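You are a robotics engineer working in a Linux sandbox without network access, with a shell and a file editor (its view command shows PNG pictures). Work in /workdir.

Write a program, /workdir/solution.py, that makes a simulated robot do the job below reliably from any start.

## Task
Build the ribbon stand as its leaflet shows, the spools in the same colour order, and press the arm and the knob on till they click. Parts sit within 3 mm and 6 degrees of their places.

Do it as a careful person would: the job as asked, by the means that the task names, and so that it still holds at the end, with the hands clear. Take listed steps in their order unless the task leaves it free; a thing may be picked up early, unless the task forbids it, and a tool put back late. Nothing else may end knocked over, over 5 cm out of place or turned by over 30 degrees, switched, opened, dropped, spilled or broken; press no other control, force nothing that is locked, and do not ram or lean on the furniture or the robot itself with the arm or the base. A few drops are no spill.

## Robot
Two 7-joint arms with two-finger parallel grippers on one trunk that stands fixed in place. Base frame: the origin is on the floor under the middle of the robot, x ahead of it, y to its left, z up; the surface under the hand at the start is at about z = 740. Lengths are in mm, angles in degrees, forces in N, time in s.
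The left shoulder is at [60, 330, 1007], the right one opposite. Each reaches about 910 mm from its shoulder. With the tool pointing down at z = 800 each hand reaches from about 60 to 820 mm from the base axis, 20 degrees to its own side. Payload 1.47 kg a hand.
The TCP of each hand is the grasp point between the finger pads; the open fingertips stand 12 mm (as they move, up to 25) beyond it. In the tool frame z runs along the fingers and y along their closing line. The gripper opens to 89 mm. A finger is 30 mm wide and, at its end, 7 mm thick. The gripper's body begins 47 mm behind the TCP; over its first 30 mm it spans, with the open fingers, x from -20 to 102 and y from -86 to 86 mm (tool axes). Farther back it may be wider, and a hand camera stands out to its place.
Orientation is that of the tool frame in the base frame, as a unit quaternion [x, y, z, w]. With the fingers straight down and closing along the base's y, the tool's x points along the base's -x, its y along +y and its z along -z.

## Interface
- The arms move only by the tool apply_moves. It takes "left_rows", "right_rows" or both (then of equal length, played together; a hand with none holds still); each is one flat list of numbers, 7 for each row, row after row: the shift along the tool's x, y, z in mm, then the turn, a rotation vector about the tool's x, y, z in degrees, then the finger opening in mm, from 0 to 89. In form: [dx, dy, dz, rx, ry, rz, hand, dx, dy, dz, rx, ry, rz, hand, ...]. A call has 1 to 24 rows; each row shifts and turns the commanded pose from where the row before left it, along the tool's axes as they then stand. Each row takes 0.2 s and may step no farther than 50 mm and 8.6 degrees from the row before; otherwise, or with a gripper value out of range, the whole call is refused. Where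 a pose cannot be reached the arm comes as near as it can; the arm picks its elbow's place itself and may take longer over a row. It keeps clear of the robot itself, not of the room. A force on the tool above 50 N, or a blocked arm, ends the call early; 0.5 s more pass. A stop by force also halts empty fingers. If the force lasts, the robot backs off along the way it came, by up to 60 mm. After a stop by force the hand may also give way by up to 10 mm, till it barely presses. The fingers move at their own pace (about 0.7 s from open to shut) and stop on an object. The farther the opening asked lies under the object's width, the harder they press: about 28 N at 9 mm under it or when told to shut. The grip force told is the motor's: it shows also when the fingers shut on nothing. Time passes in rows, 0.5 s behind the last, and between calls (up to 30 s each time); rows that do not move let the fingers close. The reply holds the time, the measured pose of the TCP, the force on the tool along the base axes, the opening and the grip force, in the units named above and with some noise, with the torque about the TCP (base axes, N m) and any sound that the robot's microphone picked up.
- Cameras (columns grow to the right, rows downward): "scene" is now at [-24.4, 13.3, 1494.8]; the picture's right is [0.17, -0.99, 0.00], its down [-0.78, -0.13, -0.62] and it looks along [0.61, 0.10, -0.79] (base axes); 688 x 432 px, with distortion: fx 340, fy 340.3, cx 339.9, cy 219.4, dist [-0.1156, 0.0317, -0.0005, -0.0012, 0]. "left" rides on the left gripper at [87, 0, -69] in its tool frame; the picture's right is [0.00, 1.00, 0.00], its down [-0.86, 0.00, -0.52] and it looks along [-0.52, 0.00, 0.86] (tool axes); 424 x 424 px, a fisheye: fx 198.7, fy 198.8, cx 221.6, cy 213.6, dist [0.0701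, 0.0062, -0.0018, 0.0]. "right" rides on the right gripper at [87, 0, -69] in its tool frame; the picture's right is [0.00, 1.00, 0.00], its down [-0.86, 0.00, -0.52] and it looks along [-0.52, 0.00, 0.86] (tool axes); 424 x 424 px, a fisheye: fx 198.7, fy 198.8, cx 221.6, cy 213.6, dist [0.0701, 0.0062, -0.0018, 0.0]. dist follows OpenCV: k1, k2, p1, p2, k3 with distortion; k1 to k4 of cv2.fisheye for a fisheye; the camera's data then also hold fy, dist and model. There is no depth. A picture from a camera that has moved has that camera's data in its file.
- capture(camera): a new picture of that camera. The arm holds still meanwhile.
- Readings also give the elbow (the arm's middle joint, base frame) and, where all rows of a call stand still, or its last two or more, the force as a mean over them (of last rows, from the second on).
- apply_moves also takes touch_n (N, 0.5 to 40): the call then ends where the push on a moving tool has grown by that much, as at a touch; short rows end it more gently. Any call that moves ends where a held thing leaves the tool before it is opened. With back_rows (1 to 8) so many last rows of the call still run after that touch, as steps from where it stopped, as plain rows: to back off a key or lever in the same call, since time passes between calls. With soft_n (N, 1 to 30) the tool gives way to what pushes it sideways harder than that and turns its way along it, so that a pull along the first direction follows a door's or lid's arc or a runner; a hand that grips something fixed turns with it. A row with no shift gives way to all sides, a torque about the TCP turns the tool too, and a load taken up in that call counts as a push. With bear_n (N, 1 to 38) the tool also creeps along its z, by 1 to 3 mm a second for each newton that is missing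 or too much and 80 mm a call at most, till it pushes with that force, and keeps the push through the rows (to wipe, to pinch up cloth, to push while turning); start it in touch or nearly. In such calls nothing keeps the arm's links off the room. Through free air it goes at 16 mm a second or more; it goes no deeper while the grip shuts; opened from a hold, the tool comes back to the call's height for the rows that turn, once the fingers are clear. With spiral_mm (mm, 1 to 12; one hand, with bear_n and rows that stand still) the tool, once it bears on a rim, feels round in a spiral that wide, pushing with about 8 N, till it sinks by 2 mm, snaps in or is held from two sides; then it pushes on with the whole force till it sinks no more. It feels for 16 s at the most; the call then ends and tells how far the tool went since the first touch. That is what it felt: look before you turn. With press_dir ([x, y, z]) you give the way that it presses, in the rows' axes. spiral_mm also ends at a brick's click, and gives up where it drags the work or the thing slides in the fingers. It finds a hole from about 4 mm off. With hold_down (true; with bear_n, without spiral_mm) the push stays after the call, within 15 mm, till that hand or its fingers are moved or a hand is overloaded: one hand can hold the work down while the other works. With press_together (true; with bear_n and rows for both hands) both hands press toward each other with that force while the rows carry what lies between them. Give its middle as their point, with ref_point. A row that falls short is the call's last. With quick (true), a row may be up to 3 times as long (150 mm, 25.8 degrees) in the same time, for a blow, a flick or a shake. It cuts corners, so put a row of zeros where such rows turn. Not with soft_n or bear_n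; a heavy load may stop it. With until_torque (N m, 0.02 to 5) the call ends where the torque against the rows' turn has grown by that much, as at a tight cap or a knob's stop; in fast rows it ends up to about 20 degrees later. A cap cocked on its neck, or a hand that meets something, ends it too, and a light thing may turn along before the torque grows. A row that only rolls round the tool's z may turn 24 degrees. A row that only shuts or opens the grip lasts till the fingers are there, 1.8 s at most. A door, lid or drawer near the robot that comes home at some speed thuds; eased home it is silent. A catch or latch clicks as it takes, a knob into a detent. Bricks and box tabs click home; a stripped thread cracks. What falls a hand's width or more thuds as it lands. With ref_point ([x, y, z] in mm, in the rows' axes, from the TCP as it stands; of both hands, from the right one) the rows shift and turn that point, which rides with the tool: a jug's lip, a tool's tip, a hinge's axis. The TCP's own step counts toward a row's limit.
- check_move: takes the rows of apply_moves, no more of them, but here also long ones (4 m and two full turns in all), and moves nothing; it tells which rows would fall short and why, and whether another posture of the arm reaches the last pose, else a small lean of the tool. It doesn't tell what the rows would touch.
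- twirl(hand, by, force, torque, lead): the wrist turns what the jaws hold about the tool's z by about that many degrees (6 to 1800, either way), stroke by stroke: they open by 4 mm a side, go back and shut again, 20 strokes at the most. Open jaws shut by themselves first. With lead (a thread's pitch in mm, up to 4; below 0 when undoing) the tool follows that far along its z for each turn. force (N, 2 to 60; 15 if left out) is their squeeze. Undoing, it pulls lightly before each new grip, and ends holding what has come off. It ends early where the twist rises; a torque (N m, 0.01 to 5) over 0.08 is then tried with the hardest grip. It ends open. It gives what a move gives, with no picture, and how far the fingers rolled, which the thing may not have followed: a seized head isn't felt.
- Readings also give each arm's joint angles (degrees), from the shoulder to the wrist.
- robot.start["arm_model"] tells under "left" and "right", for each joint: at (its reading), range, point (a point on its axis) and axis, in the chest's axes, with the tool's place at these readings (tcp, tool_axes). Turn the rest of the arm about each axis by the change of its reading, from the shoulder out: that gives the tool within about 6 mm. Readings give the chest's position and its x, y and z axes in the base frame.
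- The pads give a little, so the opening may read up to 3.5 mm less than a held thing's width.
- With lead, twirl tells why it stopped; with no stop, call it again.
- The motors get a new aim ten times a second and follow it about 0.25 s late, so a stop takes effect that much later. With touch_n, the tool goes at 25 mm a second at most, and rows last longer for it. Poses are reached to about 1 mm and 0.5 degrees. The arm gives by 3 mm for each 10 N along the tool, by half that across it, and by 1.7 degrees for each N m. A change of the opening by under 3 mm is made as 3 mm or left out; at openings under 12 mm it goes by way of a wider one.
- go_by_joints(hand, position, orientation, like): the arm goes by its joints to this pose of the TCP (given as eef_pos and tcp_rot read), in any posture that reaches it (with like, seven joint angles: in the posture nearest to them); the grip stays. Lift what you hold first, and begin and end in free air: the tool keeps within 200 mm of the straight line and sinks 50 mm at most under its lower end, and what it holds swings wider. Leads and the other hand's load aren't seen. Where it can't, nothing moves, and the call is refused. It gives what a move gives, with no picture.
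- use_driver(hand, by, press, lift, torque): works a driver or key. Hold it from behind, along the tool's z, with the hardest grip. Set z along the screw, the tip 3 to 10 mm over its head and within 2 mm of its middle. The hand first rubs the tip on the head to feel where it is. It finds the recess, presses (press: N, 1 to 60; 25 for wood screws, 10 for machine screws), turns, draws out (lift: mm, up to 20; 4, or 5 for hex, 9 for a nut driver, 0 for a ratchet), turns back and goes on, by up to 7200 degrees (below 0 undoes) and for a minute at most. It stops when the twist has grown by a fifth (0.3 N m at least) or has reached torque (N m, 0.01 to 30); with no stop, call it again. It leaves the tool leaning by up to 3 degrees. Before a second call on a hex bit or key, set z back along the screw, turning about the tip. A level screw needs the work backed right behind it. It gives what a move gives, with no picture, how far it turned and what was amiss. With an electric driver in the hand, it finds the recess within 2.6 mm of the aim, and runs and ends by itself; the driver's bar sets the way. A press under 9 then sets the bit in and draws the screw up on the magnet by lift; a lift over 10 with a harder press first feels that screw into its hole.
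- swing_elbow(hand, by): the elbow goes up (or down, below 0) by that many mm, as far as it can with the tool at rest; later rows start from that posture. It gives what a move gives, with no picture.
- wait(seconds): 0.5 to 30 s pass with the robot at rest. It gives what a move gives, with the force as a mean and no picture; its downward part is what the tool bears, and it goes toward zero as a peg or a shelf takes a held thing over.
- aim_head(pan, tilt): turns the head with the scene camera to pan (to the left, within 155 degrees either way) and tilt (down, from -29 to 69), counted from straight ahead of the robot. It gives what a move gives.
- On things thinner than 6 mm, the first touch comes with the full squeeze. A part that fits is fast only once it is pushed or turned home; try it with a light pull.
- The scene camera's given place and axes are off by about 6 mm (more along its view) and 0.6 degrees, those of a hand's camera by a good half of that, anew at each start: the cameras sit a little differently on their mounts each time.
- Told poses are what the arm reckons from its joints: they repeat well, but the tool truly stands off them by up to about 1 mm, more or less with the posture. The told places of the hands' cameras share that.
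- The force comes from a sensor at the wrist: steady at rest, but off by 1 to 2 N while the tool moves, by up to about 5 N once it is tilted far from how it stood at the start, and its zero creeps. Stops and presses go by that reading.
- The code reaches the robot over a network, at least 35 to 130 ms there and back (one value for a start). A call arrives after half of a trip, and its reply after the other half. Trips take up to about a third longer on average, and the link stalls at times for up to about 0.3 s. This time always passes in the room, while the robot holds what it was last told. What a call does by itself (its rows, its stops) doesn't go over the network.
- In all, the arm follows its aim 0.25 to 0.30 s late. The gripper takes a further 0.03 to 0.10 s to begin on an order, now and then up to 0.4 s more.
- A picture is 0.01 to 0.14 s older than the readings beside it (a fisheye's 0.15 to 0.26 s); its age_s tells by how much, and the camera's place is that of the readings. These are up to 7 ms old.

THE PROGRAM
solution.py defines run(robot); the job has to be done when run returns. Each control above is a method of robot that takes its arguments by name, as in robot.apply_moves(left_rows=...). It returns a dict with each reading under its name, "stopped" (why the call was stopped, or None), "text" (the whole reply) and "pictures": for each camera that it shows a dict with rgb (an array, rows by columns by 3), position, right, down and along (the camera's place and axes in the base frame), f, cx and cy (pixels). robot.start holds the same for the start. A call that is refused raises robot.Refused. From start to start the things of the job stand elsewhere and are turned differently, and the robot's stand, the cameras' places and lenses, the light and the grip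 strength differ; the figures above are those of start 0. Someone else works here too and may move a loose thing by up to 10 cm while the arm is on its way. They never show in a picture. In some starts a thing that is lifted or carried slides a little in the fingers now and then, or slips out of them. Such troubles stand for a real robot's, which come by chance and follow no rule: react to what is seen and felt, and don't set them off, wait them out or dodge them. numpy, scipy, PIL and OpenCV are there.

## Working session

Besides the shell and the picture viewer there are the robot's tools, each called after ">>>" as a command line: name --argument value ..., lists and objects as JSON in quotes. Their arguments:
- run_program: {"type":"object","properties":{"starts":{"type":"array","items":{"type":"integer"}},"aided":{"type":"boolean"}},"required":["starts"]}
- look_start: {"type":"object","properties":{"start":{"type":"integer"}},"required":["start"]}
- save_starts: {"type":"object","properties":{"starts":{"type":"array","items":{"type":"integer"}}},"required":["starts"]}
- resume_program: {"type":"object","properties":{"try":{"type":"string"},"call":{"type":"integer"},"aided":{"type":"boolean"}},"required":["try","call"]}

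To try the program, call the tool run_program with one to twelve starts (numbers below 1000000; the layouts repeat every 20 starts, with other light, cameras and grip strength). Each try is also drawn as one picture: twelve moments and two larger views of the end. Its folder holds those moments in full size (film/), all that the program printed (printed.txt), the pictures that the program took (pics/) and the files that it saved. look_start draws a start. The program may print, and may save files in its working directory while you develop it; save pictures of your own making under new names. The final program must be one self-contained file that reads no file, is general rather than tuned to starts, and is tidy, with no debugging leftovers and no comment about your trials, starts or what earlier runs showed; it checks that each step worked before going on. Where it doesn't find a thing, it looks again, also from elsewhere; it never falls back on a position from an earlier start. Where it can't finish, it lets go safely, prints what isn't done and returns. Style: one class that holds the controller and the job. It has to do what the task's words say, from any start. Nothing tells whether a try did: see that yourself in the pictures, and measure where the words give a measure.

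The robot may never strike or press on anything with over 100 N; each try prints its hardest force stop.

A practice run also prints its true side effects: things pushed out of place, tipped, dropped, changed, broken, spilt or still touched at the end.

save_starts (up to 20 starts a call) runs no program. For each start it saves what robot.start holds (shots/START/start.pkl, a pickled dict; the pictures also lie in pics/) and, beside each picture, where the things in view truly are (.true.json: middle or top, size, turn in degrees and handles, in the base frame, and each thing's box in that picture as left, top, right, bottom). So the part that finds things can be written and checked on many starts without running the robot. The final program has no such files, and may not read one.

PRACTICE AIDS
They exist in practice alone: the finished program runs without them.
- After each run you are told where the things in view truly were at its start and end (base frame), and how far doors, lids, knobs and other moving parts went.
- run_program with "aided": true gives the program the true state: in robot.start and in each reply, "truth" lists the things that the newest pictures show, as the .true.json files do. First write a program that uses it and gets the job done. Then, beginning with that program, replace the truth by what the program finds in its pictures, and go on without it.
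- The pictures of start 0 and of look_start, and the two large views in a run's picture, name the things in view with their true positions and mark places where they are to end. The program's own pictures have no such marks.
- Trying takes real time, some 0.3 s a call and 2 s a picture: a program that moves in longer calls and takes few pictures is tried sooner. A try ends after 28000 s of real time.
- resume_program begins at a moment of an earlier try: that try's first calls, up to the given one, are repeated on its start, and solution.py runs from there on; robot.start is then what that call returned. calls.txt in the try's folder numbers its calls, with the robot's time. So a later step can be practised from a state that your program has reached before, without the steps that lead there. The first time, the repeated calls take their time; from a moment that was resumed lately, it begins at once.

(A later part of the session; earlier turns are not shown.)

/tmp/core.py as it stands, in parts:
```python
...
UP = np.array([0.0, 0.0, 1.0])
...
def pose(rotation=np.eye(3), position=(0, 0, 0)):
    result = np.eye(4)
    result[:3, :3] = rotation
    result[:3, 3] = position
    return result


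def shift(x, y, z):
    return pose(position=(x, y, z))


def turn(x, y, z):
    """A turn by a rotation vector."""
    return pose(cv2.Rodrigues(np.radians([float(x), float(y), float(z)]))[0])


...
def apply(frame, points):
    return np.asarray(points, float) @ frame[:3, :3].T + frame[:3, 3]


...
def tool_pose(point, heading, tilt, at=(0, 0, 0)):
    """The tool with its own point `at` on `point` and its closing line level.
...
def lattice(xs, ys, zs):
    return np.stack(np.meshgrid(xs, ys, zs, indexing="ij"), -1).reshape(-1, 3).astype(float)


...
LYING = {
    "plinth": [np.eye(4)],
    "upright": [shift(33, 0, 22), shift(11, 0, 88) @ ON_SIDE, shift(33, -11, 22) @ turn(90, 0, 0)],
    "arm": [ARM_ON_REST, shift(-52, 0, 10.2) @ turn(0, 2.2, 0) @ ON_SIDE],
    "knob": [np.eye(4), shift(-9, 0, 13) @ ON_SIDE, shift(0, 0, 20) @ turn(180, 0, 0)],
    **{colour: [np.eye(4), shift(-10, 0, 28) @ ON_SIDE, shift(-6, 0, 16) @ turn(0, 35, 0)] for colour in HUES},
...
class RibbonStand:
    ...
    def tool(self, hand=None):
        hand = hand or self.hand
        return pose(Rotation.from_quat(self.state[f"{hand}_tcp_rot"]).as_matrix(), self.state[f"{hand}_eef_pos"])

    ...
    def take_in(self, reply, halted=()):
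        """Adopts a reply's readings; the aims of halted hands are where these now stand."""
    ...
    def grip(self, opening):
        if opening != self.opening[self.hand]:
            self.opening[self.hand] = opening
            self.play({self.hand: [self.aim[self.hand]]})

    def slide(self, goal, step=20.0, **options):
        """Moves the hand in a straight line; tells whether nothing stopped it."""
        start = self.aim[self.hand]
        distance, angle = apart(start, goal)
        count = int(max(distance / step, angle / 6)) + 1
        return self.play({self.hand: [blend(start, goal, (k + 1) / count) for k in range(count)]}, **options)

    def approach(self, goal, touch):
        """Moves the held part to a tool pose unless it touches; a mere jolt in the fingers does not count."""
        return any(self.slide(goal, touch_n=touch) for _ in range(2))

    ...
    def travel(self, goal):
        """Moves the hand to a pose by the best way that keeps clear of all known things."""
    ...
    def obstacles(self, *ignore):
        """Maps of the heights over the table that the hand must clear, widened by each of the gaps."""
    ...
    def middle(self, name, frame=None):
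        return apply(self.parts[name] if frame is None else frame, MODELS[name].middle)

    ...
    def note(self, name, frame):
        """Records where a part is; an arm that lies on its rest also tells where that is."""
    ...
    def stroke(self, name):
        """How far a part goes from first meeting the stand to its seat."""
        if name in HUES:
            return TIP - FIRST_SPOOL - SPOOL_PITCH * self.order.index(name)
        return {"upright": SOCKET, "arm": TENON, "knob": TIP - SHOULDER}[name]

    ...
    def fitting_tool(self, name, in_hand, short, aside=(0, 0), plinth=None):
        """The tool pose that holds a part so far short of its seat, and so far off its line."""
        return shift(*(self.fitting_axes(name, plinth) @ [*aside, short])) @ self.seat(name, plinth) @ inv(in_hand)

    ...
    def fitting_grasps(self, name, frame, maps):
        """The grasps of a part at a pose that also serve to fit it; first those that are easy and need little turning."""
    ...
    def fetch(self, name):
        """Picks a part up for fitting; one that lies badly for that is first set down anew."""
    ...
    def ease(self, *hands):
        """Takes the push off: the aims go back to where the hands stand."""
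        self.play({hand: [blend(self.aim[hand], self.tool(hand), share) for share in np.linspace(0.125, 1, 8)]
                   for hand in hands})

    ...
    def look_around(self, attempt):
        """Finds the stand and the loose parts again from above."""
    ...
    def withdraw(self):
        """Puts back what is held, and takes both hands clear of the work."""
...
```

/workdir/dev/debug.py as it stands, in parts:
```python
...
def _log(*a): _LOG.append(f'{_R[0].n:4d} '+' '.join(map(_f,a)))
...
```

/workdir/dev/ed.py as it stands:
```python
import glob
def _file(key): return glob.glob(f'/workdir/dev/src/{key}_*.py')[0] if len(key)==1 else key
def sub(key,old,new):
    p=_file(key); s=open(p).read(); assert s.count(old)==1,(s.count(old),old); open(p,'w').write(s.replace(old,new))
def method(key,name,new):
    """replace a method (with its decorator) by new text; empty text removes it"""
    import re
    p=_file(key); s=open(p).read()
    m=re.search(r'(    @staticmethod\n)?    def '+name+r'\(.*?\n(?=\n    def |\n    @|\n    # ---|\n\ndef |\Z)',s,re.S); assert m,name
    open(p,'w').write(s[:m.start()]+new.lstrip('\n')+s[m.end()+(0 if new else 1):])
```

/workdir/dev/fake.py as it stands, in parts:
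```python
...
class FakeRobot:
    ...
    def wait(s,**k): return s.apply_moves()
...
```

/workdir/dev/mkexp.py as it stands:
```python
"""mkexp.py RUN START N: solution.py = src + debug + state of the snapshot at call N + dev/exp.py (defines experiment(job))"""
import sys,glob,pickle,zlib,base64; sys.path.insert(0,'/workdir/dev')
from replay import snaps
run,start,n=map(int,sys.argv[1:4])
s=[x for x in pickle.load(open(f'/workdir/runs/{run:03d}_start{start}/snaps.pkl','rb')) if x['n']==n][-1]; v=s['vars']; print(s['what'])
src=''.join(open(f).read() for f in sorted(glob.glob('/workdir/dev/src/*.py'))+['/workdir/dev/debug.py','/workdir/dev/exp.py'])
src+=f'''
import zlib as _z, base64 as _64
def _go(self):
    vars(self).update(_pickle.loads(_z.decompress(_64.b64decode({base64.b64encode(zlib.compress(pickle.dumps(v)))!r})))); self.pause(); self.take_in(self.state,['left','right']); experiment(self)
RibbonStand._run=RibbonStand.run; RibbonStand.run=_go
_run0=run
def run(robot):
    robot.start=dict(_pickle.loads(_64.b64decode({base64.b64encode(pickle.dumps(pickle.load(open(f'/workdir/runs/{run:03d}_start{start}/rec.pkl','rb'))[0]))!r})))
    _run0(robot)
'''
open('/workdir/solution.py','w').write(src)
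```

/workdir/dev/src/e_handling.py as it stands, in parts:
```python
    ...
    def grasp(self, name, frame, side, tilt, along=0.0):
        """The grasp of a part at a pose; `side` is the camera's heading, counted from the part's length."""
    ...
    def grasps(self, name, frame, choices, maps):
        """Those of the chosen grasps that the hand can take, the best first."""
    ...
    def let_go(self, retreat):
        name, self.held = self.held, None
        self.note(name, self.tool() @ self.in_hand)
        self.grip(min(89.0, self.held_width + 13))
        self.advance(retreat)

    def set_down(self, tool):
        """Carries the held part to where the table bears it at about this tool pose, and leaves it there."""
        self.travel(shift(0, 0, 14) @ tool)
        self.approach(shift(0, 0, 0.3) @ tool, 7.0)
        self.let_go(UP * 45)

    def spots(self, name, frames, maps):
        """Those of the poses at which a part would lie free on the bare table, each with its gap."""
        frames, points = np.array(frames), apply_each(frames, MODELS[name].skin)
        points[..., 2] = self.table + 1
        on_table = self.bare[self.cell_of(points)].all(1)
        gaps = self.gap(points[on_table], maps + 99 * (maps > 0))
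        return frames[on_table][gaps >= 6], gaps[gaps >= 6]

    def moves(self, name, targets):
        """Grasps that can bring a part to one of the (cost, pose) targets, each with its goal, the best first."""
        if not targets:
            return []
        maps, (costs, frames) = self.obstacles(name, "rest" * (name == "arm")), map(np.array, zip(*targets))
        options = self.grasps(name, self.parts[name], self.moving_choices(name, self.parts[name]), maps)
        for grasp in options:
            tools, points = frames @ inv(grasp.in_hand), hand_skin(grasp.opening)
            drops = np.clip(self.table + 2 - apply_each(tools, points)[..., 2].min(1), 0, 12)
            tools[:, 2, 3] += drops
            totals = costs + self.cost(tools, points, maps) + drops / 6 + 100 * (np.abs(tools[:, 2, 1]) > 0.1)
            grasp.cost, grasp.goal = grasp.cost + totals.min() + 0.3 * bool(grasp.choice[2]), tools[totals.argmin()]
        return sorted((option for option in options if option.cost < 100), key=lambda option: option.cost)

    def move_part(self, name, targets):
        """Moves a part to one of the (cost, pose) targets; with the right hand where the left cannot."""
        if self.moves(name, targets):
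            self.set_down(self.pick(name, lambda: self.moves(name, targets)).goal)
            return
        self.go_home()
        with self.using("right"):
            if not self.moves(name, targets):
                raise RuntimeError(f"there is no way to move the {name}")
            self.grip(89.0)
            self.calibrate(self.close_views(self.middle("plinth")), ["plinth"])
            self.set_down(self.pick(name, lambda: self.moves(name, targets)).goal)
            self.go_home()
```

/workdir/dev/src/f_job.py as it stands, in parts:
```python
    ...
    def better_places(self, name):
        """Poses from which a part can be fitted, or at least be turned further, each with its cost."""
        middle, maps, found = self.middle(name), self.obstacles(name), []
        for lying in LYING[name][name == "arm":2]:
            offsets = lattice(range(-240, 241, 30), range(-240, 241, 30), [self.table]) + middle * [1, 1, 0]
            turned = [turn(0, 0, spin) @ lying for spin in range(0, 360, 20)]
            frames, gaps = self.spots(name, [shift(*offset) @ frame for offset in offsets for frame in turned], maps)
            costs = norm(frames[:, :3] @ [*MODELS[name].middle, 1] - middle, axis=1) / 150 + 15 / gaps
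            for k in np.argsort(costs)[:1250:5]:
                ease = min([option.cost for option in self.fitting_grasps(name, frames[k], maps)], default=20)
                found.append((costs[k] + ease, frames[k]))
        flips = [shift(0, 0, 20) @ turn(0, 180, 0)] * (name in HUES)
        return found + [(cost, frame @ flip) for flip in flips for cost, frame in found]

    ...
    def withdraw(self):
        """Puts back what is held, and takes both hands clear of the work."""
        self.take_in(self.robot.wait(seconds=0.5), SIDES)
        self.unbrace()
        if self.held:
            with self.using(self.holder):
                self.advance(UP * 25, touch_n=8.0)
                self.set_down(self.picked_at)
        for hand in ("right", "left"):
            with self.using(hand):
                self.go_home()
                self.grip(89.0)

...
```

>>> run_program --starts '[8]' --aided true

```text
start 8: the program ran to its end; ended at 929 s after 824 calls; force stops 0; side effects: none; picture: runs/025_start8/film.png
truly, at the start (base frame, mm): ribbon stand plinth middle [609.0, -50.0, 754.0], turned 128.0 degrees; ribbon stand upright middle [599.0, 108.0, 751.0], turned 164.0 degrees; satin ribbon spool middle [499.0, 378.0, 750.0], turned -61.0 degrees; satin ribbon spool middle [465.0, 193.0, 750.0], turned -67.0 degrees; satin ribbon spool middle [663.0, 309.0, 750.0], turned -84.0 degrees; satin ribbon spool middle [636.0, 393.0, 750.0], turned 164.0 degrees; satin ribbon spool middle [399.0, 311.0, 750.0], turned 53.0 degrees; ribbon stand arm middle [447.0, 38.0, 760.0], turned -28.0 degrees; ribbon stand knob middle [578.0, 314.0, 750.0], turned -48.0 degrees; dowel rest middle [445.0, 32.0, 750.0], turned -118.0 degrees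; pressure cup middle [482.0, -205.0, 747.0], turned -90.0 degrees; waxer thumb nut middle [482.0, -285.0, 747.0], turned -90.0 degrees
truly, at the end (base frame, mm): ribbon stand plinth middle [610.0, -43.0, 754.0], turned 80.0 degrees; ribbon stand upright middle [599.0, -106.0, 803.0], turned -100.0 degrees; satin ribbon spool middle [604.0, -79.0, 834.0], turned -9.0 degrees; satin ribbon spool middle [608.0, -59.0, 833.0], turned -6.0 degrees; satin ribbon spool middle [611.0, -39.0, 832.0], turned 8.0 degrees; satin ribbon spool middle [615.0, -19.0, 832.0], turned 170.0 degrees; satin ribbon spool middle [619.0, 2.0, 831.0], turned -14.0 degrees; ribbon stand knob middle [623.0, 25.0, 832.0], turned -8.0 degrees; worn wax ring middle [482.0, -365.0, 748.0], turned -90.0 degrees; scrap tray middle [492.0, -495.0, 753.0], turned -90.0 degrees; waxer thumb nut middle [482.0, -285.0, 747.0], turned -90.0 degrees; new wax ring middle [592.0, -435.0, 748.0], turned -90.0 degrees; pressure cup middle [482.0, -205.0, 747.0], turned -90.0 degrees; dowel rest middle [445.0, 32.0, 750.0], turned -118.0 degrees
The ribbon stand is built.
done ['plinth', 'upright', 'arm', 'red', 'yellow', 'green', 'blue', 'purple', 'knob'] calls 824 cpu 40
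```

```bash
cd /workdir && cat > dev/S <<'E'
#!/bin/bash
# S run starts...: one-line summaries
r=$1; shift
for s in "$@"; do echo -n "## $s:"; W=400 /workdir/dev/L $r $s 'feed|inspect|force \[|push_home|move_part|Trouble|  ! ' | grep -v "None snap" | sed -E 's/^ *//; s/([0-9]+) ! .*stopped in row.*\): (the )?([a-z]+ [a-z]+).*/\1!\3/; s/[0-9]+ inspect (.)[a-z]* short ([-0-9.]+) sup \[([0-9.]*).*/I\1 \2 s\3/; s/[0-9]+ feed True \[-?0(\.[0-4][0-9]*)?,-?0(\.[0-4][0-9]*)?\].*/f/; s/([0-9]+) feed (.)[a-z]* (\[[^]]*\]) ([-0-9.]+).*/\1 f\2\3\4/; s/[0-9]+ force \[[^,]*,([^,]*),.*/heard \1/; s/([0-9]+) (push_home|move_part) ([a-z]+).*/\1 \2 \3/; s/PRINT Trouble: the//' | tr '\n' '|' | cut -c1-${N:-900}; done
E
chmod +x dev/S; dev/S 25 8; dev/L 25 8 'mount|relocate plinth|picked plinth' | cut -c1-150; n=$(dev/L 25 8 'push_home knob' | awk '{print $1}'); [ -n "$n" ] && dev/C 25 8 $((n+5)) $((n+32)) | cut -c1-130
```

```text
## 8:60 move_part plinth|191 fF[0.43,-1]16.93|217 fF[0.21,-1.38]16.91|249 fT[-1.67,0.07]13.03|256 fT[-1.02,0]0.60|Iu -0.10 s0.84|335 fF[0.24,-0.47]8.29|f|Ia 2.92 s0.66|388 push_home arm|heard 19|Ia -0.10 s0.72|f|Ir 0.48 s0.64|f|Iy 0.32 s0.72|f|Ig -1.02 s0.69|f|Ib 1.06 s0.72|f|Ip -0.77 s0.67|f|heard 12.9|Ik 0.52 s0.81|
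 60 mount [0.97,1.61,-3.97] [-0.1,-0.08,-0.21] 740.06 ['red','yellow','green','blue','purple'] plinth err[1.4,0.4,0]t0 upright err[0.5,0.4,0]t0 red er
 96 mount [-0.67,-3.59,-4.15] [0.16,-0.02,-0.02] 740.02 ['red','yellow','green','blue','purple'] plinth err[1.3,0.3,-0]t0 upright err[0.5,0.4,0]t0 red
 106 relocate plinth moved 0.88 sup 0.77 plinth err[1.9,0.3,-0.1]t0
 117 picked plinth (-90,0,0) 3.49 w 17.60 sup 0.58 0.73 [-3.68,-85.71,37.44] plinth err[-2.3,-0.6,10.9]t0
 143 relocate plinth moved 4.20 sup 0.83 plinth err[0.6,0.2,-2.2]t0
```

View /workdir/runs/025_start8/film.png

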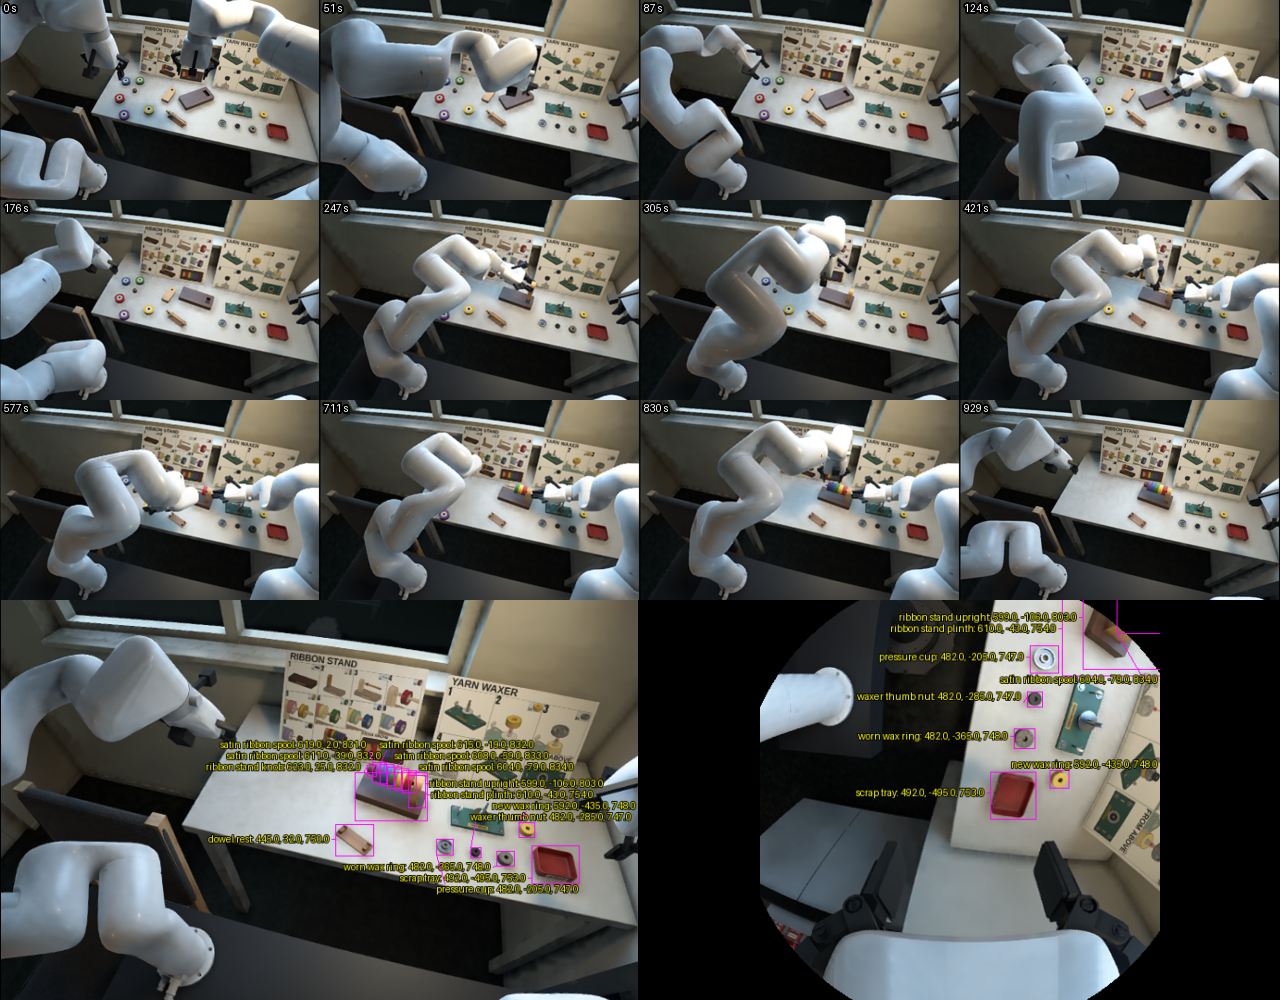

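```bash
cd /workdir && python3 - <<'E'
import sys; sys.path.insert(0,'dev')
from ed import *
sub('f','''                ease = min([option.cost for option in self.fitting_grasps(name, frames[k], maps)], default=20)
                found.append((costs[k] + ease, frames[k]))
''','''                ease = ([option.cost for option in self.fitting_grasps(name, frames[k], maps)]
                        or [20 + option.cost for option in self.grasps(name, frames[k], [(0, -20)], maps)])
                found += [(costs[k] + cost, frames[k]) for cost in ease[:1]]
''')
method('e','set_down','''
    def set_down(self, tool, frame):
        """Carries the held part till the table bears it, at about this tool pose, and leaves it at that pose."""
        name = self.held
        self.travel(shift(0, 0, 14) @ tool)
        self.approach(shift(0, 0, 0.3) @ tool, 7.0)
        self.let_go(UP * 45)
        self.note(name, frame)
''')
sub('e','''            grasp.cost, grasp.goal = grasp.cost + totals.min() + 0.3 * bool(grasp.choice[2]), tools[totals.argmin()]
''','''            grasp.cost += totals.min() + 0.3 * bool(grasp.choice[2])
            grasp.goal = tools[totals.argmin()], frames[totals.argmin()]
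''')
s=open('dev/src/e_handling.py').read().replace('self.set_down(self.pick','self.set_down(*self.pick'); open('dev/src/e_handling.py','w').write(s)
sub('f','self.set_down(self.picked_at)','self.set_down(self.picked_at, self.parts[self.held])')
E
cat > dev/exp.py <<'E'
MESS=dict(upright='side',arm='table',red='rim',yellow='lean',green='plinth',blue='stack',purple='edge',knob='dome')
def experiment(j):
    build=j.build
    def drop(tool):
        n=j.held; j.travel(tool); j.held=None; del j.parts[n]; j.grip(85.); j.take_in(j.robot.wait(seconds=2))
    def put(name,L):
        m=j.middle(name); F,g=j.spots(name,[shift(m[0]+a,m[1]+b,j.table)@turn(0,0,c)@L for a,b,c in lattice(range(-90,91,30),range(-90,91,30),range(0,360,30))],j.obstacles(name))
        j.move_part(name,[(15/x,f) for f,x in zip(F,g)])
    def over(p): return shift(*(p-j.middle(j.held,j.tool()@j.in_hand)))@j.tool()
    def messy(name):
        how=MESS.pop(name,None)
        if how is None: return build(name)
        if how=='rim': put(name,LYING[name][1])
        elif how=='dome': put(name,LYING[name][1]); put(name,LYING[name][2])
        else:
            j.fetch(name)
            if how=='side':
                j.travel(tool_pose(j.tool()[:3,3]+[0,30,50],-40,68)); j.slide(j.aim['left']@turn(0,0,35)); j.held=None; del j.parts[name]; j.grip(89.); j.take_in(j.robot.wait(seconds=2)); j.slide(j.aim['left']@turn(0,0,-35))
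            if how=='table': drop(over(apply(j.parts['plinth'],(170,40,60))))
            if how=='lean': drop(over(j.middle('blue')+[-36,0,35]))
            if how=='stack': drop(over(j.middle('purple')+[12,0,35]))
            if how=='plinth': drop(j.fitting_tool(name,j.in_hand,j.stroke(name)+24,(45,0)))
            if how=='edge': drop(j.fitting_tool(name,j.in_hand,j.stroke(name)+34,(48,0)))
        j.parts.pop(name,None); raise RuntimeError('messed '+how)
    j.build=messy
    for name in j.steps[len(j.done):]:
        for a in range(5):
            try:
                if a: j.withdraw(); j.look_around(a)
                j.build(name); break
            except RuntimeError as e:
                _log('PRINT Trouble: the',e); j.done=j.done or ['plinth']
        else: break
        if j.done[0]!='plinth': j.done.insert(0,'plinth')
    j.withdraw()
E
sed -i "s/if a: j.withdraw(); j.look_around(a)/if a: j.withdraw(); j.look_around(a); j.done=j.done or ['plinth']/" dev/exp.py
python3 dev/mkexp.py 25 8 143
```

```text
build
```

>>> resume_program --try "025_start8" --call 143 --aided true

```text
start 8: the program crashed; ended at 1594 s after 1138 calls; force stops 0; side effects: ribbon upright is still touched; picture: runs/026_start8/film.png
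truly, at the start (base frame, mm): ribbon stand plinth middle [609.0, -50.0, 754.0], turned 128.0 degrees; ribbon stand upright middle [599.0, 108.0, 751.0], turned 164.0 degrees; satin ribbon spool middle [499.0, 378.0, 750.0], turned -61.0 degrees; satin ribbon spool middle [465.0, 193.0, 750.0], turned -67.0 degrees; satin ribbon spool middle [663.0, 309.0, 750.0], turned -84.0 degrees; satin ribbon spool middle [636.0, 393.0, 750.0], turned 164.0 degrees; satin ribbon spool middle [399.0, 311.0, 750.0], turned 53.0 degrees; ribbon stand arm middle [447.0, 38.0, 760.0], turned -28.0 degrees; ribbon stand knob middle [578.0, 314.0, 750.0], turned -48.0 degrees; dowel rest middle [445.0, 32.0, 750.0], turned -118.0 degrees; pressure cup middle [482.0, -205.0, 747.0], turned -90.0 degrees; waxer thumb nut middle [482.0, -285.0, 747.0], turned -90.0 degrees
truly, at the end (base frame, mm): ribbon stand plinth middle [610.0, -41.0, 754.0], turned 80.0 degrees; ribbon stand upright middle [598.0, -105.0, 803.0], turned -100.0 degrees; satin ribbon spool middle [603.0, -77.0, 834.0], turned -8.0 degrees; satin ribbon spool middle [607.0, -58.0, 833.0], turned -12.0 degrees; satin ribbon spool middle [610.0, -38.0, 832.0], turned 162.0 degrees; satin ribbon spool middle [613.0, -18.0, 832.0], turned 170.0 degrees; satin ribbon spool middle [399.0, 312.0, 750.0], turned 53.0 degrees; ribbon stand arm middle [610.0, -42.0, 834.0], turned -22.0 degrees; ribbon stand knob middle [578.0, 314.0, 750.0], turned -48.0 degrees; pressure cup middle [482.0, -205.0, 747.0], turned -90.0 degrees; waxer thumb nut middle [482.0, -285.0, 747.0], turned -90.0 degrees; dowel rest middle [445.0, 33.0, 750.0], turned -118.0 degrees; worn wax ring middle [482.0, -365.0, 748.0], turned -90.0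 degrees; ribbon stand leaflet middle [829.0, 129.0, 873.0], turned -90.0 degrees; yarn waxer leaflet middle [821.0, -345.0, 873.0], turned -90.0 degrees; new wax ring middle [592.0, -435.0, 748.0], turned -90.0 degrees
CRASH KeyError('purple')
Traceback (most recent call last):
  File "solution.py", line 1664, in run
    _run0(robot)
    ~~~~~^^^^^^^
  File "solution.py", line 1619, in run
    open('log.txt','w').write('\n'.join(_LOG)+'\n'); _pickle.dump((_slim(robot.start),r.calls),open('rec.pkl','wb')); _pickle.dump(_SNAPS,open('snaps.pkl','wb'))
                                                                                                                      ~~~~~~~~~~~~^^^^^^^^^^^^^^^^^^^^^^^^^^^^^^^
AttributeError: Can't get local object 'experiment.<locals>.messy'
```

```bash
cd /workdir && wc -l dev/src/* && N=260 dev/S 26 8; dev/L 26 8 'recovered|hole|Trouble' | cut -c1-260
```

```text
  279 dev/src/a_geometry.py
  279 dev/src/b_motion.py
  180 dev/src/c_vision.py
  215 dev/src/d_finding.py
  176 dev/src/e_handling.py
  404 dev/src/f_job.py
 1533 total
## 8:22  the left hand found no way to [630. 130. 852.]|151 fT[0.07,-0.59]9.72|157 fT[0.51,-0.74]-0.81|Iu -0.07 s0.84|202  messed table|f|Ia 2.42 s0.65|345 push_home arm|heard 17.6|Ia -0.41 s0.72|373 move_part red|401  the left hand found no way to [529. 487. 787.]
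 22 PRINT Trouble: the the left hand found no way to [630. 130. 852.]
 85 recovered [609.3,-49.48,753.84] [-0,0,1] plinth err[0.3,0.5,-0.2]t0 cpu 13.07
 98 hole 0.87 [-0,0,1] upright err[0.4,0.7,-0]t0
 202 PRINT Trouble: the messed table
 259 recovered [598.84,128.58,748.2] [1,0,-0.04] arm err[-0.2,0.6,0.2]t92 cpu 24.47
 401 PRINT Trouble: the the left hand found no way to [529. 487. 787.]
 484 recovered [498.43,378.57,749.99] [-0,0,1] red err[0.4,0.6,-0]t0 cpu 15.88
 601 PRINT Trouble: the messed lean
 666 recovered [594.12,393.02,762.27] [-0.49,0.04,0.87] yellow err[0.1,0,-0.7]t30 cpu 16.35
 810 PRINT Trouble: the messed plinth
 882 recovered [638.66,105.32,750.03] [-0,-0,1] green err[0.7,0.3,0]t180 cpu 14.14
 987 PRINT Trouble: the messed stack
1056 recovered [411.82,311.93,770.03] [-0,-0,1] blue err[0.8,-0.1,0]t0 cpu 17.12
1056 recovered nothing cpu 10.96
```

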